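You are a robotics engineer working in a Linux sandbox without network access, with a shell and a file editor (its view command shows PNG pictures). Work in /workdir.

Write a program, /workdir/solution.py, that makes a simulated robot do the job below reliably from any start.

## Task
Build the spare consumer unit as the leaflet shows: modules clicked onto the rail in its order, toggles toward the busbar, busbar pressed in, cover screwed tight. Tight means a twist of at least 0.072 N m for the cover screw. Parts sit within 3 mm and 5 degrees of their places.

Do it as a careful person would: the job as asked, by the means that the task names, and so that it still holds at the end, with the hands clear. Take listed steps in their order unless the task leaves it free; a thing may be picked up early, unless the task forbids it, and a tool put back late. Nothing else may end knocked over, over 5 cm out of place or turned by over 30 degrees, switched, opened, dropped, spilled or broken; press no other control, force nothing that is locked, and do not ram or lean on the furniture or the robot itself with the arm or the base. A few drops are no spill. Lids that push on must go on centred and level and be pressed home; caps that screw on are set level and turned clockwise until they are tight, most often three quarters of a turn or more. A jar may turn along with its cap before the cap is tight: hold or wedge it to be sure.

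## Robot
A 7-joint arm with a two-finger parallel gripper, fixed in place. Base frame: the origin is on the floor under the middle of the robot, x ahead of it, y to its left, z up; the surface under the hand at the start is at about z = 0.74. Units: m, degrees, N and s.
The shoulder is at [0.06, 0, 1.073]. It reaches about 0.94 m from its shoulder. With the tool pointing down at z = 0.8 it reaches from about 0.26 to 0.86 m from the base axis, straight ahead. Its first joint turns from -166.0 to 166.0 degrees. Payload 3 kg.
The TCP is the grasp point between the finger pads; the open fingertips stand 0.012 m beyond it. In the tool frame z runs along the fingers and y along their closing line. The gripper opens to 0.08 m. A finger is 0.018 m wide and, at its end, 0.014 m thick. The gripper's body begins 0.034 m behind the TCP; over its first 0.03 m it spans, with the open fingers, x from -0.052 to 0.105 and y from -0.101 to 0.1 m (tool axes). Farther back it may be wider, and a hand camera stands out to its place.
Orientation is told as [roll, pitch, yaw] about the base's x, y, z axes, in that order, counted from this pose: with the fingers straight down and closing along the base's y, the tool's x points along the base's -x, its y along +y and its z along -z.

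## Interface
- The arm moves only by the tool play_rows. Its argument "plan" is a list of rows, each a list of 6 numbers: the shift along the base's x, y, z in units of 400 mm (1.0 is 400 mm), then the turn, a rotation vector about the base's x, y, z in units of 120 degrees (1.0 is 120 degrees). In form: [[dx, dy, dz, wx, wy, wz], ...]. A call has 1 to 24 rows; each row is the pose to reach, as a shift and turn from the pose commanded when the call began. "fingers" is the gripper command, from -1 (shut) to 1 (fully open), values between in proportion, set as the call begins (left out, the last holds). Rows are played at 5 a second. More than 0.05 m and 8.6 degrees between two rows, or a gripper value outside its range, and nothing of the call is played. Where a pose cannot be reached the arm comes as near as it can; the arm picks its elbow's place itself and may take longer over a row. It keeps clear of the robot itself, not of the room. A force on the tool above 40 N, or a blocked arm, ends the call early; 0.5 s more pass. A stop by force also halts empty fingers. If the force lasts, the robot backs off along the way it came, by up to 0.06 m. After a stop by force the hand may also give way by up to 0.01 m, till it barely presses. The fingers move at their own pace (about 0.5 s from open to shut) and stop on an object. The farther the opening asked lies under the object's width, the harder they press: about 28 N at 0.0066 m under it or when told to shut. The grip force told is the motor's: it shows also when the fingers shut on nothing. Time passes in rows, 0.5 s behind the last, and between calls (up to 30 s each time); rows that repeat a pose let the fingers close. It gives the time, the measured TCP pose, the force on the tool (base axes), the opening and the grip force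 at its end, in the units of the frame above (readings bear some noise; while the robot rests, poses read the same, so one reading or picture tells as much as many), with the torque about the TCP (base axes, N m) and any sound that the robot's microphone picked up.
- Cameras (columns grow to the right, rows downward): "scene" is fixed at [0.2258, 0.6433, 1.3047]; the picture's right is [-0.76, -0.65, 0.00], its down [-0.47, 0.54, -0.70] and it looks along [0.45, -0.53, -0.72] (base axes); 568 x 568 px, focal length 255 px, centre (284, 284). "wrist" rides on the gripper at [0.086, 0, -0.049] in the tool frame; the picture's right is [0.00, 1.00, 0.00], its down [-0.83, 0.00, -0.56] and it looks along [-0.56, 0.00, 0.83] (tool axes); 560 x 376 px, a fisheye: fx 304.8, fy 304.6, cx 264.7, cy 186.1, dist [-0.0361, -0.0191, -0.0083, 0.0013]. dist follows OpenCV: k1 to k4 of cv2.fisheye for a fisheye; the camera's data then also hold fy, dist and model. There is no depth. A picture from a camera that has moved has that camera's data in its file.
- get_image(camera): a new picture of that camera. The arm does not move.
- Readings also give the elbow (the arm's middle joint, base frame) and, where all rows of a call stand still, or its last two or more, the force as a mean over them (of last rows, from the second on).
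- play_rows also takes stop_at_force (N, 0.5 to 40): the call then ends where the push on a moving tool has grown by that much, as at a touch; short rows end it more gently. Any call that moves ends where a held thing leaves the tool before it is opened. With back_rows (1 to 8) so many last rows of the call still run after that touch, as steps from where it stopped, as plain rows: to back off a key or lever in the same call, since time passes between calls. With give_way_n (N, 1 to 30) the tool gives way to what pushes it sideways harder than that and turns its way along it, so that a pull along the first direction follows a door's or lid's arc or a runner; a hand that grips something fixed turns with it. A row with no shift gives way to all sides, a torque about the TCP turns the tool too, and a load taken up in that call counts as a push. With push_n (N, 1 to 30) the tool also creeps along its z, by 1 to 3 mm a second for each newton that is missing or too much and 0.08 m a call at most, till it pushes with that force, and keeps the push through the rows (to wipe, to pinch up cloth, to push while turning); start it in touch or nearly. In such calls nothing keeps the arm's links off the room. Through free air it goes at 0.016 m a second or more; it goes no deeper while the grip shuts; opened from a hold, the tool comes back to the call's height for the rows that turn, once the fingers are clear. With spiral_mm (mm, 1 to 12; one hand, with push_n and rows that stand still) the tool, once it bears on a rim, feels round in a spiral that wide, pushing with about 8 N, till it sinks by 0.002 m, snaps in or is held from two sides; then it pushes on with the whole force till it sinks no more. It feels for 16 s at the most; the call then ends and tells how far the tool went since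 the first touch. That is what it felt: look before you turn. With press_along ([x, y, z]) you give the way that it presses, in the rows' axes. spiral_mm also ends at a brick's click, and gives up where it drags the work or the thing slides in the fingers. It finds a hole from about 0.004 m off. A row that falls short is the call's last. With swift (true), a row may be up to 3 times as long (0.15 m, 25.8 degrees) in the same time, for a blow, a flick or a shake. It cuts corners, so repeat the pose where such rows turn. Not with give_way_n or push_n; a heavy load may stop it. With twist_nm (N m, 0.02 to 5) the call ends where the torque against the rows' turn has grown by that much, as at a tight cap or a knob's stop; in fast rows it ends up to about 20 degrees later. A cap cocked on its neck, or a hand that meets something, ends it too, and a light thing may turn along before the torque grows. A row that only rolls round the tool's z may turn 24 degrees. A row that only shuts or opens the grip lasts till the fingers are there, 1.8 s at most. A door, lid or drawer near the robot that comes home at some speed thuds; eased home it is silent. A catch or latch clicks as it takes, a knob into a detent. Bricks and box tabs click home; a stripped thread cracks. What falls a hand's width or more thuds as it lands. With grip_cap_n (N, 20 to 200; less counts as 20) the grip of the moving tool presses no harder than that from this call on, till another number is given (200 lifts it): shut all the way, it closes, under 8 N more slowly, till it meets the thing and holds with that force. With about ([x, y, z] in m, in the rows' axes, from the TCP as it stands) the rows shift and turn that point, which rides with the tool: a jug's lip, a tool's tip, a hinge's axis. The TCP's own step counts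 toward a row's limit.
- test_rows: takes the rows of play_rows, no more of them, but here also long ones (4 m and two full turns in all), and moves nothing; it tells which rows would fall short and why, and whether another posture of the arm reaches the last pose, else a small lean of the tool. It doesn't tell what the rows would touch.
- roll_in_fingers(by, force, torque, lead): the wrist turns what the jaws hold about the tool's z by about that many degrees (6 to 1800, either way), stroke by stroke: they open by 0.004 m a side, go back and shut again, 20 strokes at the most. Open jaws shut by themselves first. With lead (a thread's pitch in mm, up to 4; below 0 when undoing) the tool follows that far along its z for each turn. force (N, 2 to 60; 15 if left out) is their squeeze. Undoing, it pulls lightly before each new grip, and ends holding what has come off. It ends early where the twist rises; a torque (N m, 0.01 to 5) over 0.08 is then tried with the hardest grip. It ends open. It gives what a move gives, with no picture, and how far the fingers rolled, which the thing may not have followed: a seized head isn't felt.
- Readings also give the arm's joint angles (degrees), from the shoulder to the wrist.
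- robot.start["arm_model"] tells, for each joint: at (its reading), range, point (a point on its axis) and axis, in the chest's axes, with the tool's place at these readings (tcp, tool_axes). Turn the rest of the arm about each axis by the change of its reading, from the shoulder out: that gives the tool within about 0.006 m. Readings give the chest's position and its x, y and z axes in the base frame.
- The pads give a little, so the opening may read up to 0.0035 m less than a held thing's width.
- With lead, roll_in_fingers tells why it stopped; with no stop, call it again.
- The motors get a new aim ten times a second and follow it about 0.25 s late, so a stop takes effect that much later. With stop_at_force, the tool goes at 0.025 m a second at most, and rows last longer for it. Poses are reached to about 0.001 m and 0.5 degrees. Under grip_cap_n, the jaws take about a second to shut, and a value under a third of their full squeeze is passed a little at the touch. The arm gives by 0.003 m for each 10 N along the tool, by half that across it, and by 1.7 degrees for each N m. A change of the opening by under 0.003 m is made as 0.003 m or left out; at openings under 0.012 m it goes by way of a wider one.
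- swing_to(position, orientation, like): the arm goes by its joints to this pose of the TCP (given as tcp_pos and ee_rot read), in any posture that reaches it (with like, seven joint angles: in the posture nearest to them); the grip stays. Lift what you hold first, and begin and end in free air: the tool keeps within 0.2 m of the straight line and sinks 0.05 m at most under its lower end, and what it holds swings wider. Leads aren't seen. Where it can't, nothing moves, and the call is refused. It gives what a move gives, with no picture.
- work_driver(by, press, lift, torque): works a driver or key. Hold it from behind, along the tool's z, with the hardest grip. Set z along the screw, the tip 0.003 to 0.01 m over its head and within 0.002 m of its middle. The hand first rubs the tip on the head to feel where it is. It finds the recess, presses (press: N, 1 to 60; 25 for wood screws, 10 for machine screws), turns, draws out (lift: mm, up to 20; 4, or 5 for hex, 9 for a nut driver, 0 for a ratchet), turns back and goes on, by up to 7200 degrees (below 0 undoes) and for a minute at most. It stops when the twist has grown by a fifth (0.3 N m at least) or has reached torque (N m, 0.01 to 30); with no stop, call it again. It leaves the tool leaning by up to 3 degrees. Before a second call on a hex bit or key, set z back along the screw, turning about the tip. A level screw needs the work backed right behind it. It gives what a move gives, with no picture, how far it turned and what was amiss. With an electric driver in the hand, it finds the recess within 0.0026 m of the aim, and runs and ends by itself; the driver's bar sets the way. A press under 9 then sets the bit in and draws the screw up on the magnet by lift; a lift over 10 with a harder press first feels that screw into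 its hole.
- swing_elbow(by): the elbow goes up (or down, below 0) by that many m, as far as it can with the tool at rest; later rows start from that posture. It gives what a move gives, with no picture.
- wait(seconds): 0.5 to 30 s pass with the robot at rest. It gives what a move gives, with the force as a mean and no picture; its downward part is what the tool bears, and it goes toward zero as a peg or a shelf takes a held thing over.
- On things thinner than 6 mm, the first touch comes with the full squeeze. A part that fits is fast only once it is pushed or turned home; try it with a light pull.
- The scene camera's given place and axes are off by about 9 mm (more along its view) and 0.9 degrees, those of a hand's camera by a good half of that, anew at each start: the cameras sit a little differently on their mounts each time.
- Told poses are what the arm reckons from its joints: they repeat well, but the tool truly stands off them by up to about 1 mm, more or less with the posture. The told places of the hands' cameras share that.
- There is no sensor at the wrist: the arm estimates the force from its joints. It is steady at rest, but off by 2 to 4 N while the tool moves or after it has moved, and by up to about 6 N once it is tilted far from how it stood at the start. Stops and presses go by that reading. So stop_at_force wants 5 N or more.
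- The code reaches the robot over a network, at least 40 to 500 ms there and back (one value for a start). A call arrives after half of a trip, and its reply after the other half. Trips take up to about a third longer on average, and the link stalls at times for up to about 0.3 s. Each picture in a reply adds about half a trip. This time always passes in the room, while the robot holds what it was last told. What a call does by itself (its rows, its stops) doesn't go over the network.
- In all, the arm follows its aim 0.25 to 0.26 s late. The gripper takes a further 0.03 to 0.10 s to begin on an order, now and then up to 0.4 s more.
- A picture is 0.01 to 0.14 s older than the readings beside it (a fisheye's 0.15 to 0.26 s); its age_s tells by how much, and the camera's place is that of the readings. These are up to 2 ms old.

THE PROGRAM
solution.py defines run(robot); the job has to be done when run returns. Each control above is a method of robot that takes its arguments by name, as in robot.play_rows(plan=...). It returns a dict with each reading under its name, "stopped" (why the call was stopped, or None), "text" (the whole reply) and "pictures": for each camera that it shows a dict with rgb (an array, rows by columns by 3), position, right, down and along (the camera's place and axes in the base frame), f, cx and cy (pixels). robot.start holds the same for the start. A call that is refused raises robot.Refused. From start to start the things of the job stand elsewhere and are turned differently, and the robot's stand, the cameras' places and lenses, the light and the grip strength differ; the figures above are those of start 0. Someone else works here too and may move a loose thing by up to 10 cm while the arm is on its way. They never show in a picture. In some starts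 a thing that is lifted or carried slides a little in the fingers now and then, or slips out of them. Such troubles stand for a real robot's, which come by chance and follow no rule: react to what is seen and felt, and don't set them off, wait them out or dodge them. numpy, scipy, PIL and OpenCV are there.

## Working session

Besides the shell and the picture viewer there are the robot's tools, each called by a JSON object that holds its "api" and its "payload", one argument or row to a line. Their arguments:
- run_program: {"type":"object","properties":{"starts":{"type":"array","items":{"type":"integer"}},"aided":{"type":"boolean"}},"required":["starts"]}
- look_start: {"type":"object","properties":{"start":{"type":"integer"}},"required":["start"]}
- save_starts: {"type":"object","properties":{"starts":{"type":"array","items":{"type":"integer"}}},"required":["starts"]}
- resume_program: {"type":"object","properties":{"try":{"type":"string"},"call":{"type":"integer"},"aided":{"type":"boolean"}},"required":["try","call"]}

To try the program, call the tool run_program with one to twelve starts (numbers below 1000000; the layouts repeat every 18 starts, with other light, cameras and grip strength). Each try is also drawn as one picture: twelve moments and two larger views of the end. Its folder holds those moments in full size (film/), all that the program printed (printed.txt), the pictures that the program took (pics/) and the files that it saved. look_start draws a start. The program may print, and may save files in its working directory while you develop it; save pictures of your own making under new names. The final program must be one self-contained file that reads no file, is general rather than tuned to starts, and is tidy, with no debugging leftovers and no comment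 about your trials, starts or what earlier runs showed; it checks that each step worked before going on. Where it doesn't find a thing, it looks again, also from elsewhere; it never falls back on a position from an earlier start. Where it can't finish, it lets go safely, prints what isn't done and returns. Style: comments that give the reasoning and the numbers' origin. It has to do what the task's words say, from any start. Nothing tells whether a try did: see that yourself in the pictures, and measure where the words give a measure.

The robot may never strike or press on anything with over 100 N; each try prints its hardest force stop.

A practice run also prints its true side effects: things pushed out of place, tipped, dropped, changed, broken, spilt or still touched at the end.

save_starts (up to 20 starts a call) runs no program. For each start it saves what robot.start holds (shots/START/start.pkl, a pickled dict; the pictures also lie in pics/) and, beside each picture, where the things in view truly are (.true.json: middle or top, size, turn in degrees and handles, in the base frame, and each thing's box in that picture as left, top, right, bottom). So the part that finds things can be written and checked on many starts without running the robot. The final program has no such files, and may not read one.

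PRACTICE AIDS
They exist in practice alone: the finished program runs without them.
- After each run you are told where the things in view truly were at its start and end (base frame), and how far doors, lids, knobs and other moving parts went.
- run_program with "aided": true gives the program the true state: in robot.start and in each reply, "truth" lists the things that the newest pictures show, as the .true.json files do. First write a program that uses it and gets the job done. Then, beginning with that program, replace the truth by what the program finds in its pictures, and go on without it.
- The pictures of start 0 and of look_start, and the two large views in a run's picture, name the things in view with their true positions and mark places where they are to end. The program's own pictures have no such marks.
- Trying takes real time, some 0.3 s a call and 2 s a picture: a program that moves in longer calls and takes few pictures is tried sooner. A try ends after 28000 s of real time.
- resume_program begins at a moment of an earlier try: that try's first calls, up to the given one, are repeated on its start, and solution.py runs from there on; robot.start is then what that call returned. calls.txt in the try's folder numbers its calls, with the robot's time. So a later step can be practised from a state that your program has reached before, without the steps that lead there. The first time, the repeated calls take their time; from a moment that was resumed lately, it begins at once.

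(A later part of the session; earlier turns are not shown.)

{"api": "run_program", "payload": {
  "starts": [0,1,7,10,12,13,15],
  "aided": true
}}

```text
start 0: the program ran to its end; ended at 307 s after 177 calls; force stops 0; side effects: none; picture: runs/038_start0/film.png
truly, at the start (base frame, m): front cover middle [0.608, -0.038, 0.778], turned -90.0 degrees; main switch middle [0.613, 0.51, 0.79], turned -90.0 degrees; safety switch middle [0.639, 0.589, 0.77], turned 49.0 degrees; forty amp breaker middle [0.483, 0.545, 0.79], turned -90.0 degrees; thirty-two amp breaker middle [0.613, 0.44, 0.79], turned -90.0 degrees; sixteen amp breaker middle [0.483, 0.635, 0.79], turned -90.0 degrees; sixteen amp breaker middle [0.483, 0.445, 0.79], turned -90.0 degrees; six amp breaker middle [0.483, 0.495, 0.79], turned -90.0 degrees; six amp breaker middle [0.613, 0.64, 0.79], turned -90.0 degrees; blank module middle [0.483, 0.59, 0.786], turned -90.0 degrees; busbar middle [0.449, 0.183, 0.756], turned -6.0 degrees; cover screw middle [0.495, 0.212, 0.756], turned -102.0 degrees; cover screw middle [0.446, -0.074, 0.756], turned 173.0 degrees; cross screwdriver middle [0.483, -0.045, 0.767], turned -90.0 degrees; consumer unit board middle [0.548, 0.25, 0.754], turned -90.0 degrees; consumer unit base middle [0.598, 0.25, 0.787], turned -90.0 degrees
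truly, at the end (base frame, m): front cover middle [0.608, -0.038, 0.778], turned -90.0 degrees; main switch middle [0.568, 0.29, 0.795], turned 180.0 degrees; safety switch middle [0.639, 0.589, 0.77], turned 45.0 degrees; forty amp breaker middle [0.608, 0.187, 0.776], turned -91.0 degrees; thirty-two amp breaker middle [0.613, 0.44, 0.79], turned -90.0 degrees; sixteen amp breaker middle [0.483, 0.635, 0.79], turned -90.0 degrees; sixteen amp breaker middle [0.483, 0.445, 0.79], turned -90.0 degrees; six amp breaker middle [0.483, 0.495, 0.79], turned -90.0 degrees; six amp breaker middle [0.613, 0.64, 0.79], turned -90.0 degrees; blank module middle [0.566, 0.337, 0.819], turned 109.0 degrees; busbar middle [0.449, 0.183, 0.756], turned -6.0 degrees; cover screw middle [0.494, 0.212, 0.755], turned -156.0 degrees; consumer unit board middle [0.548, 0.25, 0.754], turned -90.0 degrees; consumer unit base middle [0.598, 0.25, 0.787], turned -90.0 degrees; cross screwdriver middle [0.483, -0.045, 0.767], turned -90.0 degrees; consumer unit leaflet middle [0.834, 0.226, 0.873], turned -90.0 degrees
cpu 42 clock 305.1

start 1: the program ran to its end; ended at 266 s after 175 calls; force stops 0; side effects: none; picture: runs/038_start1/film.png
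truly, at the start (base frame, m): front cover middle [0.563, 0.368, 0.778], turned -45.0 degrees; main switch middle [0.179, 0.759, 0.79], turned -45.0 degrees; safety switch middle [0.13, 0.808, 0.79], turned -45.0 degrees; forty amp breaker middle [0.062, 0.692, 0.79], turned -45.0 degrees; thirty-two amp breaker middle [0.229, 0.709, 0.79], turned -45.0 degrees; sixteen amp breaker middle [-0.001, 0.755, 0.79], turned -45.0 degrees; sixteen amp breaker middle [0.133, 0.621, 0.79], turned -45.0 degrees; six amp breaker middle [0.098, 0.656, 0.79], turned -45.0 degrees; six amp breaker middle [0.087, 0.851, 0.79], turned -45.0 degrees; blank module middle [0.239, 0.807, 0.761], turned 48.0 degrees; busbar middle [0.315, 0.393, 0.756], turned 17.0 degrees; cover screw middle [0.17, 0.557, 0.756], turned -129.0 degrees; consumer unit board middle [0.317, 0.529, 0.754], turned -45.0 degrees; consumer unit base middle [0.352, 0.564, 0.787], turned -45.0 degrees; cross screwdriver middle [0.479, 0.274, 0.767], turned -45.0 degrees
truly, at the end (base frame, m): front cover middle [0.563, 0.368, 0.778], turned -45.0 degrees; main switch middle [0.179, 0.759, 0.79], turned -45.0 degrees; safety switch middle [0.319, 0.611, 0.781], turned -129.0 degrees; forty amp breaker middle [0.062, 0.692, 0.79], turned -45.0 degrees; thirty-two amp breaker middle [0.226, 0.675, 0.787], turned 131.0 degrees; sixteen amp breaker middle [-0.001, 0.755, 0.79], turned -45.0 degrees; sixteen amp breaker middle [0.253, 0.6, 0.823], turned 50.0 degrees; six amp breaker middle [0.098, 0.656, 0.79], turned -45.0 degrees; six amp breaker middle [0.087, 0.851, 0.79], turned -45.0 degrees; blank module middle [0.239, 0.807, 0.761], turned 48.0 degrees; busbar middle [0.315, 0.393, 0.756], turned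 17.0 degrees; cover screw middle [0.17, 0.557, 0.755], turned 178.0 degrees; consumer unit base middle [0.352, 0.564, 0.787], turned -45.0 degrees; consumer unit board middle [0.317, 0.529, 0.754], turned -45.0 degrees; consumer unit leaflet middle [0.544, 0.718, 0.873], turned -43.0 degrees; cross screwdriver middle [0.479, 0.274, 0.767], turned -45.0 degrees
cpu 42 clock 265.3

start 7: the program ran to its end; ended at 389 s after 241 calls; force stops 0; side effects: cu blank on the floor; picture: runs/038_start7/film.png
truly, at the start (base frame, m): front cover middle [0.563, 0.368, 0.778], turned -45.0 degrees; main switch middle [0.179, 0.759, 0.79], turned -45.0 degrees; safety switch middle [0.13, 0.808, 0.79], turned -45.0 degrees; forty amp breaker middle [0.062, 0.692, 0.79], turned -45.0 degrees; thirty-two amp breaker middle [0.229, 0.709, 0.79], turned -45.0 degrees; sixteen amp breaker middle [-0.001, 0.755, 0.79], turned -45.0 degrees; sixteen amp breaker middle [0.133, 0.621, 0.79], turned -45.0 degrees; six amp breaker middle [0.098, 0.656, 0.79], turned -45.0 degrees; six amp breaker middle [0.087, 0.851, 0.79], turned -45.0 degrees; blank module middle [0.031, 0.723, 0.786], turned -45.0 degrees; busbar middle [0.322, 0.354, 0.756], turned 25.0 degrees; cover screw middle [0.301, 0.458, 0.756], turned -79.0 degrees; cover screw middle [0.456, 0.193, 0.756], turned -122.0 degrees; cross screwdriver middle [0.479, 0.274, 0.767], turned -45.0 degrees; consumer unit board middle [0.317, 0.529, 0.754], turned -45.0 degrees; consumer unit base middle [0.352, 0.564, 0.787], turned -45.0 degrees
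truly, at the end (base frame, m): front cover middle [0.563, 0.368, 0.778], turned -45.0 degrees; main switch middle [0.41, 0.507, 0.797], turned -45.0 degrees; safety switch middle [0.333, 0.589, 0.781], turned 43.0 degrees; forty amp breaker middle [0.062, 0.692, 0.79], turned -45.0 degrees; thirty-two amp breaker middle [0.226, 0.713, 0.79], turned -51.0 degrees; sixteen amp breaker middle [-0.001, 0.755, 0.79], turned -45.0 degrees; sixteen amp breaker middle [0.1, 0.654, 0.761], turned 29.0 degrees; six amp breaker middle [0.177, 0.652, 0.773], turned -59.0 degrees; six amp breaker middle [0.087, 0.851, 0.79], turned -45.0 degrees; busbar middle [0.322, 0.354, 0.756], turned 25.0 degrees; cover screw middle [0.3, 0.458, 0.755], turned -132.0 degrees; consumer unit board middle [0.317, 0.529, 0.754], turned -45.0 degrees; consumer unit base middle [0.352, 0.564, 0.787], turned -45.0 degrees; cross screwdriver middle [0.479, 0.274, 0.767], turned -45.0 degrees; consumer unit leaflet middle [0.556, 0.705, 0.873], turned -49.0 degrees
cpu 48 clock 387.5

start 10: the program ran to its end; ended at 431 s after 303 calls; force stops 0; side effects: none; picture: runs/038_start10/film.png
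truly, at the start (base frame, m): front cover middle [0.608, -0.088, 0.778], turned -90.0 degrees; main switch middle [0.692, 0.45, 0.77], turned -8.0 degrees; safety switch middle [0.613, 0.53, 0.79], turned -90.0 degrees; forty amp breaker middle [0.483, 0.495, 0.79], turned -90.0 degrees; thirty-two amp breaker middle [0.613, 0.39, 0.79], turned -90.0 degrees; sixteen amp breaker middle [0.483, 0.585, 0.79], turned -90.0 degrees; sixteen amp breaker middle [0.483, 0.395, 0.79], turned -90.0 degrees; six amp breaker middle [0.483, 0.445, 0.79], turned -90.0 degrees; six amp breaker middle [0.613, 0.59, 0.79], turned -90.0 degrees; blank module middle [0.483, 0.54, 0.786], turned -90.0 degrees; busbar middle [0.439, 0.307, 0.756], turned -62.0 degrees; cover screw middle [0.42, 0.199, 0.756], turned 148.0 degrees; cover screw middle [0.428, -0.033, 0.763], turned -90.0 degrees; cross screwdriver middle [0.483, -0.095, 0.767], turned -90.0 degrees; consumer unit board middle [0.548, 0.2, 0.754], turned -90.0 degrees; consumer unit base middle [0.598, 0.2, 0.787], turned -90.0 degrees
truly, at the end (base frame, m): front cover middle [0.608, -0.088, 0.778], turned -90.0 degrees; main switch middle [0.598, 0.119, 0.797], turned -90.0 degrees; safety switch middle [0.598, 0.155, 0.797], turned -90.0 degrees; forty amp breaker middle [0.577, 0.368, 0.761], turned 30.0 degrees; thirty-two amp breaker middle [0.419, 0.14, 0.79], turned 180.0 degrees; sixteen amp breaker middle [0.483, 0.585, 0.79], turned -90.0 degrees; sixteen amp breaker middle [0.637, 0.12, 0.821], turned -180.0 degrees; six amp breaker middle [0.483, 0.445, 0.79], turned -90.0 degrees; six amp breaker middle [0.613, 0.59, 0.79], turned -90.0 degrees; blank module middle [0.576, 0.246, 0.772], turned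 0.0 degrees; busbar middle [0.439, 0.307, 0.756], turned -62.0 degrees; cover screw middle [0.419, 0.198, 0.755], turned -159.0 degrees; cover screw middle [0.428, -0.033, 0.763], turned -90.0 degrees; consumer unit base middle [0.598, 0.2, 0.787], turned -90.0 degrees; consumer unit board middle [0.548, 0.2, 0.754], turned -90.0 degrees; cross screwdriver middle [0.483, -0.095, 0.767], turned -90.0 degrees
cpu 69 clock 430.5

start 12: the program ran to its end; ended at 347 s after 240 calls; force stops 0; side effects: none; picture: runs/038_start12/film.png
truly, at the start (base frame, m): front cover middle [0.658, -0.038, 0.778], turned -90.0 degrees; main switch middle [0.663, 0.51, 0.79], turned -90.0 degrees; safety switch middle [0.663, 0.58, 0.79], turned -90.0 degrees; forty amp breaker middle [0.533, 0.545, 0.79], turned -90.0 degrees; thirty-two amp breaker middle [0.663, 0.44, 0.79], turned -90.0 degrees; sixteen amp breaker middle [0.533, 0.635, 0.79], turned -90.0 degrees; sixteen amp breaker middle [0.533, 0.445, 0.79], turned -90.0 degrees; six amp breaker middle [0.533, 0.495, 0.79], turned -90.0 degrees; six amp breaker middle [0.663, 0.64, 0.79], turned -90.0 degrees; blank module middle [0.533, 0.59, 0.786], turned -90.0 degrees; busbar middle [0.46, 0.289, 0.756], turned -111.0 degrees
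truly, at the end (base frame, m): front cover middle [0.658, -0.038, 0.778], turned -90.0 degrees; main switch middle [0.648, 0.169, 0.797], turned -90.0 degrees; safety switch middle [0.612, 0.284, 0.811], turned 61.0 degrees; forty amp breaker middle [0.533, 0.545, 0.79], turned -90.0 degrees; thirty-two amp breaker middle [0.613, 0.308, 0.779], turned -105.0 degrees; sixteen amp breaker middle [0.533, 0.635, 0.79], turned -90.0 degrees; sixteen amp breaker middle [0.533, 0.445, 0.79], turned -90.0 degrees; six amp breaker middle [0.533, 0.495, 0.79], turned -90.0 degrees; six amp breaker middle [0.663, 0.64, 0.79], turned -90.0 degrees; blank module middle [0.621, 0.234, 0.773], turned -25.0 degrees; busbar middle [0.46, 0.289, 0.756], turned -111.0 degrees; cover screw middle [0.534, 0.285, 0.755], turned 94.0 degrees; cover screw middle [0.488, -0.037, 0.755], turned 160.0 degrees; consumer unit board middle [0.598, 0.25, 0.754], turned -90.0 degrees; consumer unit base middle [0.648, 0.25, 0.787], turned -90.0 degrees; cross screwdriver middle [0.533, -0.045, 0.767], turned -90.0 degrees
truly, parts that move: bench leaf turns from 0 (shut) to 90 (open) degrees: -0 at the start, -0 to -0 on the way, -0 at the end
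cpu 56 clock 346.8

start 13: the program ran to its end; ended at 399 s after 269 calls; force stops 0; side effects: none; picture: runs/038_start13/film.png
truly, at the start (base frame, m): front cover middle [0.634, 0.368, 0.778], turned -45.0 degrees; main switch middle [0.25, 0.759, 0.79], turned -45.0 degrees; safety switch middle [0.2, 0.808, 0.79], turned -45.0 degrees; forty amp breaker middle [0.133, 0.692, 0.79], turned -45.0 degrees; thirty-two amp breaker middle [0.299, 0.709, 0.79], turned -45.0 degrees; sixteen amp breaker middle [0.069, 0.755, 0.79], turned -45.0 degrees; sixteen amp breaker middle [0.204, 0.621, 0.79], turned -45.0 degrees; six amp breaker middle [0.168, 0.656, 0.79], turned -45.0 degrees; six amp breaker middle [0.158, 0.851, 0.79], turned -45.0 degrees; blank module middle [0.101, 0.723, 0.786], turned -45.0 degrees; busbar middle [0.317, 0.458, 0.768], turned -45.0 degrees
truly, at the end (base frame, m): front cover middle [0.634, 0.368, 0.778], turned -45.0 degrees; main switch middle [0.48, 0.507, 0.797], turned -45.0 degrees; safety switch middle [0.455, 0.532, 0.797], turned -45.0 degrees; forty amp breaker middle [0.436, 0.552, 0.797], turned -45.0 degrees; thirty-two amp breaker middle [0.322, 0.707, 0.761], turned 70.0 degrees; sixteen amp breaker middle [0.069, 0.755, 0.79], turned -45.0 degrees; sixteen amp breaker middle [0.36, 0.591, 0.771], turned -135.0 degrees; six amp breaker middle [0.394, 0.508, 0.849], turned -46.0 degrees; six amp breaker middle [0.158, 0.851, 0.79], turned -45.0 degrees; blank module middle [0.101, 0.723, 0.786], turned -45.0 degrees; busbar middle [0.317, 0.458, 0.768], turned -45.0 degrees; cover screw middle [0.482, 0.378, 0.755], turned -11.0 degrees; cover screw middle [0.554, 0.224, 0.755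], turned 10.0 degrees; consumer unit board middle [0.388, 0.529, 0.754], turned -45.0 degrees; consumer unit base middle [0.423, 0.564, 0.787], turned -45.0 degrees; cross screwdriver middle [0.55, 0.274, 0.767], turned -45.0 degrees
cpu 52 clock 398.7

start 15: the program ran to its end; ended at 698 s after 442 calls; force stops 0; side effects: none; picture: runs/038_start15/film.png
truly, at the start (base frame, m): front cover middle [0.598, 0.332, 0.778], turned -45.0 degrees; main switch middle [0.238, 0.764, 0.77], turned 85.0 degrees; safety switch middle [0.167, 0.716, 0.77], turned 31.0 degrees; forty amp breaker middle [0.098, 0.656, 0.79], turned -45.0 degrees; thirty-two amp breaker middle [0.264, 0.674, 0.79], turned -45.0 degrees; sixteen amp breaker middle [0.034, 0.72, 0.79], turned -45.0 degrees; sixteen amp breaker middle [0.168, 0.585, 0.79], turned -45.0 degrees; six amp breaker middle [0.133, 0.621, 0.79], turned -45.0 degrees; six amp breaker middle [0.123, 0.815, 0.79], turned -45.0 degrees; blank module middle [0.066, 0.688, 0.786], turned -45.0 degrees; busbar middle [0.139, 0.497, 0.756], turned 158.0 degrees
truly, at the end (base frame, m): front cover middle [0.598, 0.332, 0.778], turned -45.0 degrees; main switch middle [0.445, 0.472, 0.797], turned -45.0 degrees; safety switch middle [0.419, 0.497, 0.797], turned -45.0 degrees; forty amp breaker middle [0.348, 0.542, 0.78], turned 46.0 degrees; thirty-two amp breaker middle [0.264, 0.674, 0.79], turned -45.0 degrees; sixteen amp breaker middle [0.297, 0.568, 0.79], turned 142.0 degrees; sixteen amp breaker middle [0.168, 0.586, 0.79], turned -45.0 degrees; six amp breaker middle [0.375, 0.605, 0.789], turned -135.0 degrees; six amp breaker middle [0.123, 0.815, 0.79], turned -45.0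 degrees; blank module middle [0.066, 0.688, 0.786], turned -45.0 degrees; busbar middle [0.139, 0.497, 0.756], turned 158.0 degrees; cover screw middle [0.401, 0.325, 0.755], turned -179.0 degrees; consumer unit base middle [0.388, 0.529, 0.787], turned -45.0 degrees; consumer unit board middle [0.352, 0.494, 0.754], turned -45.0 degrees; consumer unit leaflet middle [0.52, 0.735, 0.873], turned -47.0 degrees; cross screwdriver middle [0.515, 0.239, 0.767], turned -45.0 degrees
cpu 101 clock 697.3
```

```bash
cd /workdir; ls; wc -l src/*.py; ls dev | head -100; ls runs | tail -20
```

```text
build.sh
data
dev
lg
o
pics
runs
shots
solution.py
src
src_034
src_036
src_old1
start0
   315 src/a_geom.py
   192 src/b_arm.py
   250 src/c_sight.py
   380 src/d_find.py
   416 src/e_plan.py
   331 src/f_bench.py
   252 src/g_hand.py
   184 src/h_driver.py
   261 src/i_job.py
    11 src/j_run.py
  2592 total
d1.py
d2.py
d3.py
d4.py
d5.py
d6.py
d7.py
ed.py
f1.py
f2.py
f3.py
g1.py
g2.py
g3.py
g4.py
g5.py
g6.py
geo.py
hooks.py
i1.py
k1.py
k2.py
k3.py
l1.py
m1.py
m2.py
off.py
p1.py
p2.py
p3.py
p4.py
p5.py
p6.py
p7.py
p8.py
p9.py
q1.py
q2.py
q3.py
q4.py
s1.py
s2.py
s3.py
s4.py
s5.py
s6.py
s7.py
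s8.py
s9.py
t1.py
t10.py
t11.py
t12.py
t13.py
t2.py
t3.py
t4.py
t5.py
t6.py
t7.py
t8.py
t9.py
v1.py
v2.py
v3.py
vw.py
w1.py
w2.py
xlib.py
035_start47
035_start53
035_start55
035_start57
035_start60
036_start38
036_start44
036_start47
036_start53
036_start55
036_start57
036_start60
037_start57
038_start0
038_start1
038_start10
038_start12
038_start13
038_start15
038_start7
```

```bash
cd /workdir; cat src/a_geom.py src/c_sight.py
```

```text
"""Builds the spare consumer unit: nine modules, the busbar, the cover and its two screws.

The parts are known by their shapes. The hand camera finds each one, the shape's edges are
fitted to the pictures, and every grip is planned against all the shapes found so far.

Lengths are in metres unless a table says mm. Poses are 4x4 matrices in the robot's base
frame. The "board frame" stands on the board under the middle of the unit, with x toward
the terminal strips, y to the left along the rail and z up.
"""
import collections
import contextlib
import functools
import itertools

import cv2
import numpy as np
from scipy.optimize import least_squares, minimize
from scipy.spatial.transform import Rotation

MM = 0.001
X, Y, Z = np.eye(3)


class Trouble(Exception):
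    """A step went wrong in a way that a fresh look and another go may mend."""


class NoWay(Trouble):
    """The arm can't get to a pose; it hasn't moved."""


# ---------------------------------------------------------------------------- poses

def pose(at=(0, 0, 0), rotation=None):
    result = np.eye(4)
    result[:3, 3] = at
    if rotation is not None:
        result[:3, :3] = rotation
    return result


def shift(x=0.0, y=0.0, z=0.0):
    return pose((x, y, z))


def turn(axis, degrees):
    return pose(rotation=cv2.Rodrigues(np.radians(degrees) * np.asarray(axis, float))[0])


def inverse(m):
    return pose(-m[:3, :3].T @ m[:3, 3], m[:3, :3].T)


def carry(m, points):
    """Points of the frame m, told in the frame that m is told in."""
    return np.asarray(points) @ m[:3, :3].T + m[:3, 3]


def unit(v):
    return v / np.maximum(np.linalg.norm(v, axis=-1, keepdims=True), 1e-12)


def rotation_between(a, b):
    """The rotation vector (radians, base axes) that turns pose a into pose b."""
    return Rotation.from_matrix(b[:3, :3] @ a[:3, :3].T).as_rotvec()


def gap(a, b):
    """How far two poses are apart: (metres, degrees)."""
    return np.linalg.norm(a[:3, 3] - b[:3, 3]), np.degrees(np.linalg.norm(rotation_between(a, b)))


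def nudged(m, step, pivot):
    """m shifted by step[:3] and turned by the rotation vector step[3:] about a point."""
    rotation = cv2.Rodrigues(np.array(step[3:], float))[0]
    return pose(pivot + step[:3] - rotation @ pivot, rotation) @ m


def blend(a, b, part):
    step = np.r_[b[:3, 3] - a[:3, 3], rotation_between(a, b)]
    return nudged(a, step * part, a[:3, 3])


def bearing(v):
    return np.degrees(np.arctan2(v[1], v[0]))


def wrap(degrees):
    return (degrees + 180) % 360 - 180


FINGERS_DOWN = np.diag([-1.0, 1.0, -1.0, 1.0])


def tool_pose(at, yaw, pitch=0.0):
    """A positive pitch lifts the camera's side of the hand; the closing line stays level."""
    return pose(at) @ turn(Z, yaw) @ turn(Y, pitch) @ FINGERS_DOWN


def tool_yaw(m):
    return bearing(m[:3, 1]) - 90


def unrolled(m):
    """The pose of a thing that is round about its z, rolled so that its x is level."""
    return pose(m[:3, 3]) @ turn(Z, bearing(m[:3, 2]) + 90) @ turn(X, np.degrees(np.arccos(np.clip(m[2, 2], -1, 1))))


# ---------------------------------------------------------------------------- shapes

class Shape:
    """A solid of boxes (x0, x1, y0, y1, z0, z1, paint) and of cylinders along z
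    (x, y, radius, z0, z1, paint), with drilled holes (x, y, radius, z). All in mm.
    It can rest on level ground when turned about its x by any of the angles in rests."""

    def __init__(self, boxes=(), cylinders=(), holes=(), step=2.5, rests=(0,)):
        self.rests = [turn(X, angle) for angle in rests]
        self.boxes = np.sort(np.array([b[:6] for b in boxes], float).reshape(-1, 3, 2), 2) * MM
        self.cylinders = np.array([c[:5] for c in cylinders], float).reshape(-1, 5) * MM
        self.holes = np.array(holes, float).reshape(-1, 4) * MM
        self.paints = np.array([part[-1] for part in (*boxes, *cylinders)] + ["air"])
        self.step, self.round = step * MM, not boxes
        round_hulls = [[[x - r, x + r], [y - r, y + r], [z0, z1]]
                       for x, y, r, z0, z1 in self.cylinders]
        self.slices = self.hulls = np.concatenate([self.boxes, np.reshape(round_hulls, (-1, 3, 2))])
        self.low, self.high = self.hulls[:, :, 0].min(0), self.hulls[:, :, 1].max(0)
        self.middle = (self.low + self.high) / 2
        self.radius = np.linalg.norm(self.high - self.middle)
        self.edges, self.tangents = self._edges()
        self.skin, self.normals, self.skin_paints = self._skin()

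    def _spread(self, low, high, step=None):
        count = max(1, int((high - low) / (step or self.step)))
        return low + (np.arange(count) + 0.5) / count * (high - low)

    def _ring(self, radius):
        angles = self._spread(0, 2 * np.pi, min(0.5, self.step / radius))
        return np.stack([np.cos(angles), np.sin(angles), 0 * angles], 1)

    def _distances(self, points):
        """Signed distance of each point to each part."""
        p = points[:, None]
        over = np.maximum(self.boxes[:, :, 0] - p, p - self.boxes[:, :, 1])
        x, y, radius, z0, z1 = self.cylinders.T
        round_over = np.stack([np.hypot(p[..., 0] - x, p[..., 1] - y) - radius,
                               np.maximum(z0 - p[..., 2], p[..., 2] - z1)], 2)
        return np.hstack([np.linalg.norm(np.maximum(o, 0), axis=2) + np.minimum(o.max(2), 0)
                          for o in (over, round_over)])

    def distance(self, points):
        return self._distances(points).min(1)

    def paint_at(self, points):
        inside = self._distances(points) <= 0
        return self.paints[np.c_[inside, np.ones(len(points), bool)].argmax(1)]

    def _edges(self):
        """Points on the creases and paint borders, with the direction of each."""
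        rows = []  # point, and the two directions across its edge
        for box, k in itertools.product(self.boxes, range(3)):
            i, j = (k + 1) % 3, (k + 2) % 3
            for a, b, c in itertools.product(box[i], box[j], self._spread(*box[k])):
                rows.append((np.roll([c, a, b], k), np.eye(3)[i], np.eye(3)[j]))
        for x, y, radius, z0, z1 in self.cylinders:
            # Probed 2 mm to each side, the small steps that stand for a taper are no edges.
            rows += [(e * radius + (x, y, z), 20 * e, Z) for z in (z0, z1) for e in self._ring(radius)]
        p, a, b = np.array(rows).transpose(1, 0, 2)
        around = np.stack([self.paint_at(p + 0.1 * MM * (s * a + t * b))
                           for s in (1, -1) for t in (1, -1)], 1)
        air = (around == "air").sum(1)
        kinds = np.array([len(set(row)) for row in around])
        real = (air % 2 == 1) | ((air == 2) & (kinds == 3))
        points, tangents = [p[real]], [unit(np.cross(a, b))[real]]
        for x, y, radius, z in self.holes:
            points.append(self._ring(radius) * radius + (x, y, z))
            tangents.append(np.cross(Z, self._ring(radius)))
        return np.vstack(points), np.vstack(tangents)

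    def _skin(self):
        """Points on the faces, with their normals and paints."""
        rows = []
        for box, k, side in itertools.product(self.boxes, range(3), (0, 1)):
            across = [self._spread(*box[(k + n) % 3], 2 * self.step) for n in (1, 2)]
            rows += [(np.roll([box[k, side], a, b], k), np.eye(3)[k] * (2 * side - 1))
                     for a, b in itertools.product(*across)]
        for x, y, radius, z0, z1 in self.cylinders:
            rows += [(e * radius + (x, y, z), e) for e in self._ring(radius)[::2]
                     for z in self._spread(z0, z1, 2 * self.step)]
            rows += [((x, y, z0), -Z), ((x, y, z1), Z)]
        p, n = np.array(rows).transpose(1, 0, 2)
        bare = self.distance(p + 0.1 * MM * n) > 0
        return p[bare], n[bare], self.paint_at(p[bare] - 0.1 * MM * n[bare])

    def outline(self, eye):
        """The edges, and the contours that the cylinders show to an eye at this place."""
        points, tangents = [self.edges], [self.tangents]
        for x, y, radius, z0, z1 in self.cylinders:
            toward = eye[:2] - (x, y)
            half = np.arccos(min(1.0, radius / np.linalg.norm(toward)))
            z = self._spread(z0, z1)
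            for angle in np.arctan2(toward[1], toward[0]) + np.array([half, -half]):
                side = np.array([np.cos(angle), np.sin(angle), 0]) * radius * 1.005 + (x, y, 0)
                points.append(side + z[:, None] * Z)
                tangents.append(np.tile(Z, (len(z), 1)))
        return np.vstack(points), np.vstack(tangents)

    def depth(self, eye, rays):
        """How far each ray from the eye runs before it meets the solid."""
        if len(rays) > 4000:  # in parts, to spare memory
            return np.concatenate([self.depth(eye, part) for part in np.array_split(rays, len(rays) // 2000)])
        rays = np.where(np.abs(rays) < 1e-9, 1e-9, rays)
        a, b = ((self.hulls[:, :, side] - eye) / rays[:, None] for side in (0, 1))
        near, far = np.minimum(a, b).max(2), np.maximum(a, b).min(2)
        if len(self.cylinders):
            off = eye[:2] - self.cylinders[:, :2]
            qa, qb = (rays[:, :2] ** 2).sum(1)[:, None], rays[:, :2] @ off.T
            root = np.sqrt(np.maximum(qb ** 2 - qa * ((off ** 2).sum(1) - self.cylinders[:, 2] ** 2), 0))
            first = len(self.boxes)
            near[:, first:] = np.maximum(near[:, first:], (-qb - root) / qa)
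            far[:, first:] = np.minimum(far[:, first:], (-qb + root) / qa)
        return np.where((near < far) & (near > 0), near, np.inf).min(1)


# The parts' sizes in mm, as measured on the parts themselves.
BOTH = (1, -1)
PITCH = 18 * MM          # of the modules on the rail; a module is 0.5 mm narrower
SEAT = 6.5 * MM          # a clicked module's foot over the board: rail 11.5 less notch 5
POST_Y = 113 * MM        # the threaded posts, and the cover's holes
POST_TOP = 69 * MM
COVER_TOP = 36.7 * MM    # over the cover's skirt; the plate is 3 mm thick
PLATE = 72 * MM          # the cover's top face once it rests on the posts
CORNER = np.array([-169.8, -167.7, 6]) * MM  # between the board and the end of the screws' block
BENCH = -12 * MM         # the board's thickness

BASE = Shape(
    boxes=[(-75, 75, -128, 128, 0, 3.9, "white")]
    + [(72 * s, 75 * s, -128, 128, 3.9, 41.8, "white") for s in BOTH]
    + [(-72, 72, 125 * s, 128 * s, 3.9, 41.8, "white") for s in BOTH]
    + [(-17, 17, -103, 103, 3.9, 11.3, "steel")]
    + [(-13.8, 13.8, 99.6 * s, 103 * s, 11.3, 21.3, "grey") for s in BOTH]
    + [(54.3, 66.2, 12.2 * s, 95.7 * s, 3.9, 24.6, "green" if s > 0 else "blue") for s in BOTH]
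    + [(56, 64, 14 * s, 93.8 * s, 24.6, 32.2, "brass") for s in BOTH],
    cylinders=[(0, 113 * s, 5.95, 3.9, 68.9, "steel") for s in BOTH]
    + [(64 * s, 117 * t, 3.9, 3.9, 68, "steel") for s in BOTH for t in BOTH],
    holes=[(0, 113 * s, 2.6, 68.9) for s in BOTH], step=3.5)

# The board, with its two yellow rims, the busbar's slotted rest and the screws' block.
BOARD = Shape(
    boxes=[(-197.8, 97.8, -430, 430, -12, 0, "board")]
    + [(-197.8, 97.8, 422.8 * s, 430 * s, 0, 7, "yellow") for s in BOTH]
    + [(-150 + 1.6 * s, -150 + 11.9 * s, -49.8, 49.8, 0, 11.8, "wood") for s in BOTH]
    + [(-181.8, -157.8, -250.1, -170.2, 0, 15.7, "wood")],
    holes=[(-169.8, y, 2.75, 15.7) for y in (-233, -187.2)], step=5)

BENCH_TOP = (-0.248, 0.37, -0.6, 0.6)  # x and y, in the board frame

# An A3 sheet that leans back; in thin slices, its slope shows in a map of heights.
LEAFLET = Shape([(0, 3, -210, 210, 0, 297, "white")], step=6)
LEAFLET.slices = np.array([[(0, 3), (-210, 210), (z, z + 2)] for z in range(0, 297, 2)]) * MM
LEAFLET.rests = [shift(z=5 * MM) @ turn(Y, 30)]

COVER = Shape(
    boxes=[(23 * s, 78.3 * s, -131.4, 131.4, 33.7, 36.7, "white") for s in BOTH]
    + [(-23, 23, 99.5 * s, 131.4 * s, 33.7, 36.7, "white") for s in BOTH]
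    + [(75.5 * s, 78.3 * s, -131.4, 131.4, 0, 33.7, "white") for s in BOTH]
    + [(-75.5, 75.5, 128.5 * s, 131.4 * s, 0, 33.7, "white") for s in BOTH]
    + [(40.3 * s, 51.7 * s, -44.5, 44.5, 36.7, 51.4, "grey") for s in BOTH],
    holes=[(0, 113 * s, 2.85, 36.7) for s in BOTH], step=3.5)

BUSBAR = Shape(
    boxes=[(-4.2, 4.2, -69.8, 69.8, 8.8, 16.8, "orange"), (-4.2, 4.2, -13.9, 13.9, 16.8, 25.8, "orange")]
    + [(-0.8, 0.8, y - 3, y + 3, 0, 8.8, "copper") for y in range(-63, 64, 18)], step=1.5)
BUSBAR.rests = [turn(Y, 90)]

# The screw's origin is the top of its head, the driver's is its tip; z runs to head and butt.
SCREW = Shape(cylinders=[(0, 0, 4.3, -4, 0, "steel"), (0, 0, 2.35, -18, -4, "steel")], step=1, rests=(81,))
SCREW_RINGS = np.array([(r * np.cos(a), r * np.sin(a), z) for r, z in ((4, 0), (4.4, -4.2), (2.5, -4), (2.3, -18.2))
                        for a in np.radians(range(0, 360, 24))]) * MM
DRIVER = Shape(cylinders=[(0, 0, *section) for section in (
    (2.5, 1, 104, "steel"), (11.5, 104, 106, "orange"), (12.7, 106, 128, "orange"), (13.2, 128, 134, "black"),
    (14.3, 134, 143, "black"), (15.4, 143, 160, "black"), (16, 160, 189, "black"), (15.8, 189, 195, "orange"),
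    (14.4, 195, 199, "orange"), (12.5, 199, 202, "orange"), (10.6, 202, 204, "orange"))], step=2, rests=(87,))


def module_shape(units, nose, toggle):
    """A module on its foot, x along its length; slot and toggle are at the end toward -x."""
    half = 9 * units - 0.27
    boxes = [(18 * s, 42 * s, -half, half, 0, 5.2, "white") for s in BOTH]
    boxes += [(-42, 42, -half, half, 5.2, 33, "white"), (-42, -37, -half, half, 33, 44.1, "white"),
              (-34, 42, -half, half, 33, 44.1, "white"), (-22.4, 22.4, -half, half, 44.1, 68, nose)]
    if toggle:
        boxes.append((-15.3, -9.5, 2.7 - half, half - 2.7, 68, 75.3, toggle))
    return Shape(boxes, step=2, rests=(0, 90, -90))


class Thing:
    """A shape and where it is; the pose is None until it has been found."""

    def __init__(self, name, shape, where=None):
        self.name, self.shape, self.pose = name, shape, where

    def placed(self, where):
        return Thing(self.name, self.shape, where)

    @property
    def middle(self):
        return carry(self.pose, self.shape.middle)

    def distance(self, points):
        return self.shape.distance(carry(inverse(self.pose), points))

    def depth(self, eye, rays):
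        return self.shape.depth(carry(inverse(self.pose), eye), rays @ self.pose[:3, :3])


# ---------------------------------------------------------------------------- pictures

def disc(size):
    return cv2.getStructuringElement(cv2.MORPH_ELLIPSE, (size, size))


def hand_shape(opening):
    """The fingers and the hand's body as the camera sees them, a little oversize (tool frame)."""
    half = opening / MM / 2
    return [(-10.5, 10.5, s * (half - 1), s * (half + 15), -8, 10.5) for s in BOTH] \
        + [(-12, 12, s * (half + 5), s * (half + 30), -40, -6) for s in BOTH] \
        + [(-34, 34, -104, 104, -104, -34)]


class Boxes(Shape):
    """Bare boxes (mm) that only hide things or stand in the way."""

    def __init__(self, boxes):
        self.boxes = self.hulls = np.sort(np.reshape(boxes, (-1, 3, 2)), 2) * MM
        self.cylinders = np.zeros((0, 5))
        self.low, self.high = self.hulls[:, :, 0].min(0), self.hulls[:, :, 1].max(0)
        self.middle = (self.low + self.high) / 2
        self.radius = np.linalg.norm(self.high - self.middle)


# The paints' log(red / green) and log(blue / green) once the picture is balanced on white.
CHROMAS = {"ground": [(0.08, -0.13), (0.13, -0.27), (0.2, -0.4)], "plain": [(0.01, -0.01), (-0.03, 0.05)],
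           "blue": [(-0.4, 0.5)], "green": [(-0.55, -0.38)], "red": [(0.9, -0.1)],
           "orange": [(0.48, -0.55)], "yellow": [(0.16, -1.0)]}


def paint_maps(rgb, white):
    """For each paint, how likely each pixel is to show it. Shade changes brightness by a
    factor of two, so that counts only for telling white, grey and black apart."""
    log = np.log((rgb + 4) / np.float32(white + 4))
    u, v, bright = log[..., 0] - log[..., 1], log[..., 2] - log[..., 1], log.max(2)
    maps = {}
    for paint, centres in CHROMAS.items():
        spreads = [0.045 + 0.2 * max(0, float(np.hypot(*c)) - 0.2) for c in centres]
        maps[paint] = sum(np.exp(-0.5 * ((u - a) ** 2 + (v - b) ** 2) / s ** 2) / s ** 2
                          for (a, b), s in zip(centres, spreads))
    total = sum(maps.values()) + 0.01
    maps = {paint: like / total for paint, like in maps.items()}

    def above(level):
        return np.clip((bright - level) / 0.4 + 0.5, 0, 1)

    plain = maps["steel"] = maps.pop("plain")
    maps["white"] = plain * above(-1.0)
    maps["grey"] = plain * above(-1.6) * (1 - above(0.0))
    maps["black"] = np.maximum(plain * (1 - above(-0.7)), 1 - above(-1.3))
    return maps


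class Mount:
    """What is learnt of the hand camera: how it truly sits, as a correction to its told
    place (camera frame), and how it renders white."""

    def __init__(self):
        self.error, self.white = np.zeros(6), None

    @property
    def pose(self):
        return nudged(np.eye(4), self.error, np.zeros(3))


class View:
    """One picture of the hand camera, with all that is needed to measure in it."""

    def __init__(self, picture, tool, opening, mount):
        axes = np.transpose([picture[k] for k in ("right", "down", "along")])
        self.told = pose(picture["position"], Rotation.from_matrix(axes).as_matrix())
        self.mount, self.tool = mount, tool
        self.hand = Thing("hand", Boxes(hand_shape(opening)), tool)
        self.focus = np.array([picture["f"], picture["fy"]])
        self.centre = np.array([picture["cx"], picture["cy"]])
        self.lens = np.r_[np.array(picture["dist"])[::-1], 1.0]
        self.rgb = cv2.GaussianBlur(np.float32(picture["rgb"]), (0, 0), 0.7)
        # In 64ths of a grey level for each pixel; small types keep many views light.
        self.slopes = [np.int16(8 * cv2.Sobel(self.rgb, cv2.CV_32F, *d)) for d in ((1, 0), (0, 1))]

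    @property
    def pose(self):
        return self.told @ self.mount.pose

    def paints(self):
        white = self.mount.white
        if white is None:  # the unit, its cover or the leaflet is then the brightest thing
            pixels = self.rgb[self.rgb.max(2) < 248]
            white = np.median(pixels[pixels[:, 2] >= np.percentile(pixels[:, 2], 96)], 0)
        return {paint: np.uint8(255 * like) for paint, like in paint_maps(self.rgb, white).items()}

    def paint(self, paint, pixels):
        return self.sample(self.paints[paint], pixels) / np.float32(255)

    def tone(self, on_white):
        """A measure in which steel is some 0.2 lower than the ground that it lies on: on the
        warm wood the ratio of red to blue, on white the brightness."""
        log = np.log(self.rgb + 4)
        return 0.5 * log[..., 1] if on_white else log[..., 0] - log[..., 2]

    def distances(self, paint):
        """For each pixel, how many pixels away the paint shows."""
        return cv2.distanceTransform(np.uint8(self.paints[paint] < 100), cv2.DIST_L2, 5)

    def project(self, points):
        """Pixels of points in the base frame (cv2.fisheye's model)."""
        p = carry(inverse(self.pose), points)
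        off_axis = np.hypot(p[..., 0], p[..., 1]) + 1e-12
        angle = np.minimum(np.arctan2(off_axis, p[..., 2]), 1.15)
        return p[..., :2] * (angle * np.polyval(self.lens, angle ** 2) / off_axis)[..., None] \
            * self.focus + self.centre

    def rays(self, pixels):
        flat = (np.asarray(pixels) - self.centre) / self.focus
        bent = np.linalg.norm(flat, axis=-1, keepdims=True)
        angle = bent
        for _ in range(6):
            angle = np.minimum(bent / np.polyval(self.lens, angle ** 2), 1.15)
        return np.concatenate([unit(flat) * np.sin(angle), np.cos(angle)], -1) @ self.pose[:3, :3].T

    def on_level(self, pixels, height):
        eye, rays = self.pose[:3, 3], self.rays(pixels)
        return eye + rays * ((height - eye[2]) / np.minimum(rays[..., 2:], -0.05))

    def sees(self, points, things=()):
        """Which points are in the picture's usable part and hidden by none of the things."""
        camera = self.pose
        eye = camera[:3, 3]
        ranges = np.linalg.norm(points - eye, axis=1)
        rays = (points - eye) / ranges[:, None]
        pixels = self.project(points)
        # The lens's image circle ends a little beyond 52 degrees off its axis.
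        seen = (rays @ camera[:3, 2] > 0.615) & (pixels > 3).all(1) \
            & (pixels < np.array(self.rgb.shape[1::-1]) - 4).all(1)
        for thing in (self.hand, *things):
            toward = thing.middle - eye
            along = np.clip(rays @ toward, 0, ranges)
            near = seen & (np.linalg.norm(rays * along[:, None] - toward, axis=1) < thing.shape.radius)
            if near.any():
                seen[near] = thing.depth(eye, rays[near]) > ranges[near] - 0.4 * MM
        return seen

    def sample(self, image, pixels):
        flat = np.float32(pixels).reshape(-1, 2)
        if not len(flat):
            return np.zeros(pixels.shape[:-1] + image.shape[2:], np.float32)
        padded = np.resize(flat, (-(-len(flat) // 1024), 1024, 2))  # remap limits each side's length
        values = cv2.remap(image, padded, None, cv2.INTER_LINEAR, borderMode=cv2.BORDER_REPLICATE)
        return values.reshape(-1, *image.shape[2:])[:len(flat)].reshape(*pixels.shape[:-1], *image.shape[2:])

    def outline(self, thing, others):
        """The thing's edge points that this picture shows: points, pixels and pixel normals."""
        points, tangents = thing.shape.outline(carry(inverse(thing.pose), self.pose[:3, 3]))
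        points, tangents = carry(thing.pose, points), tangents @ thing.pose[:3, :3].T
        seen = self.sees(points, (thing, *others))
        points, pixels = points[seen], self.project(points[seen])
        along = unit(self.project(points + 0.1 * MM * tangents[seen]) - pixels)
        return points, pixels, along[:, ::-1] * (1, -1)

    def faces(self, thing, others):
        """Points on the thing's faces that the picture shows well, and their paints."""
        points = carry(thing.pose, thing.shape.skin)
        facing = (unit(self.pose[:3, 3] - points) * (thing.shape.normals @ thing.pose[:3, :3].T)).sum(1) > 0.4
        facing[facing] = self.sees(points[facing], (thing, *others))
        return points[facing], thing.shape.skin_paints[facing]

    def contrast(self, pixels, normals):
        """The colour's slope across each normal; zero where the slope runs another way."""
        gx, gy = (self.sample(slope, pixels) / np.float32(64) for slope in self.slopes)
        nx, ny = normals[..., :1], normals[..., 1:]
        across = np.sqrt(((gx * nx + gy * ny) ** 2).mean(-1))
        along = np.sqrt(((gy * nx - gx * ny) ** 2).mean(-1))
        return np.where(along < 0.7 * across, across, 0)

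    def nearest_edges(self, pixels, normals, reach):
        """For each point, the pixels along its normal to the likeliest edge, and a weight."""
        offsets = np.arange(-reach - 0.7, reach + 0.71, 0.7)
        profile = self.contrast(pixels[:, None] + offsets[:, None] * normals[:, None], normals[:, None])
        left, peak, right = profile[:, :-2], profile[:, 1:-1], profile[:, 2:]
        # The pictures' grain makes slopes of up to about 1.5 grey levels a pixel.
        merit = np.sqrt(peak) * np.exp(-1.5 * (offsets[1:-1] / reach) ** 2) \
            * ((peak >= left) & (peak > right) & (peak > 1.5))
        best = (np.arange(len(pixels)), merit.argmax(1))
        a, b, c = left[best], peak[best], right[best]
        fraction = np.where(a * c > 0, 0.5 * (a - c) / np.minimum(a - 2 * b + c, -1e-6), 0)
        return offsets[1:-1][best[1]] + 0.7 * fraction, np.minimum(b / 8, 1) * (merit[best] > 0)


# How far a fit may move a thing at a time: x, y, z, then the turns about them (radians).
FREE = np.array([0.005, 0.005, 0.005, 0.1, 0.1, 0.1])
LEVEL = np.array([0.005, 0.005, 0.005, 1e-6, 1e-6, 0.1])
RESTING = np.array([0.005, 0.005, 1e-6, 1e-6, 1e-6, 0.1])
# The hand camera is off its told place by about 5 mm and half a degree.
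MOUNT_SPREAD = np.array([0.005] * 3 + [0.01] * 3)


def fit(things, views, others=(), reaches=(5, 3, 2, 1.5), give=FREE, axes=np.eye(3), mount=None):
    """Moves the things as one, and the camera's mount if given, until their edges lie on
    those of the pictures; reaches are the pixels within which each round seeks an edge, and
    give is told along the axes. Gives the share of the edges in sight that were found."""
    for reach in reaches:
        pivot = things[0].middle
        rows, misses, weights = [np.zeros((0, 12))], [np.zeros(0)], [np.zeros(0)]
        for view, thing in itertools.product(views, things):
            points, pixels, normals = view.outline(thing, [t for t in (*things, *others) if t is not thing])
            if len(points) < 3:
                continue
            miss, weight = view.nearest_edges(pixels, normals, reach)
            slope = np.stack([((view.project(points + 1e-5 * e) - pixels) * normals).sum(1) / 1e-5
                              for e in np.eye(3)], 1)
            camera = view.pose
            rows.append(np.hstack([slope @ axes, np.cross(points - pivot, slope) @ axes, -slope @ camera[:3, :3],
                                   -np.cross(points - camera[:3, 3], slope) @ camera[:3, :3]]))
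            misses.append(miss)
            weights.append(weight)
        rows, misses, weights = np.vstack(rows), np.concatenate(misses), np.concatenate(weights)
        if np.count_nonzero(weights) < 10:
            return 0.0
        prior = np.r_[give, MOUNT_SPREAD if mount else np.full(6, 1e-9)] ** -2.0
        pull = prior * np.r_[np.zeros(6), mount.error if mount else np.zeros(6)]
        step = np.zeros(12)
        for k in range(8):  # Cauchy weights, narrowing from the reach to 0.4 pixels
            w = weights / (1 + ((misses - rows @ step) / max(0.4, reach / (1 + k))) ** 2)
            step = np.linalg.solve(rows.T @ (rows * w[:, None]) + np.diag(prior), rows.T @ (w * misses) - pull)
        for thing in things:
            thing.pose = nudged(thing.pose, np.r_[axes @ step[:3], axes @ step[3:6]], pivot)
        if mount:
            mount.error = mount.error + step[6:]
    return float(np.mean((weights > 0) & (np.abs(misses - rows @ step) < 0.8)))


def slide(thing, views, others, shifts):
    """Shifts the thing by whichever of the shifts lays its edges on the most contrast."""
    merit = np.zeros(len(shifts))
    for view in views:
        points, _, normals = view.outline(thing, others)
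        if len(points):
            every = 1 + len(points) // 300
            pixels = view.project(points[::every] + shifts[:, None])
            merit += np.minimum(view.contrast(pixels, normals[::every]), 8).sum(1) * every
    thing.pose = pose(shifts[merit.argmax()]) @ thing.pose


def grid(reach, step, a=X, b=Y):
    line = np.arange(-round(reach / step), round(reach / step) + 1) * step
    return (line[:, None, None] * a + line[:, None] * b).reshape(-1, 3)
```

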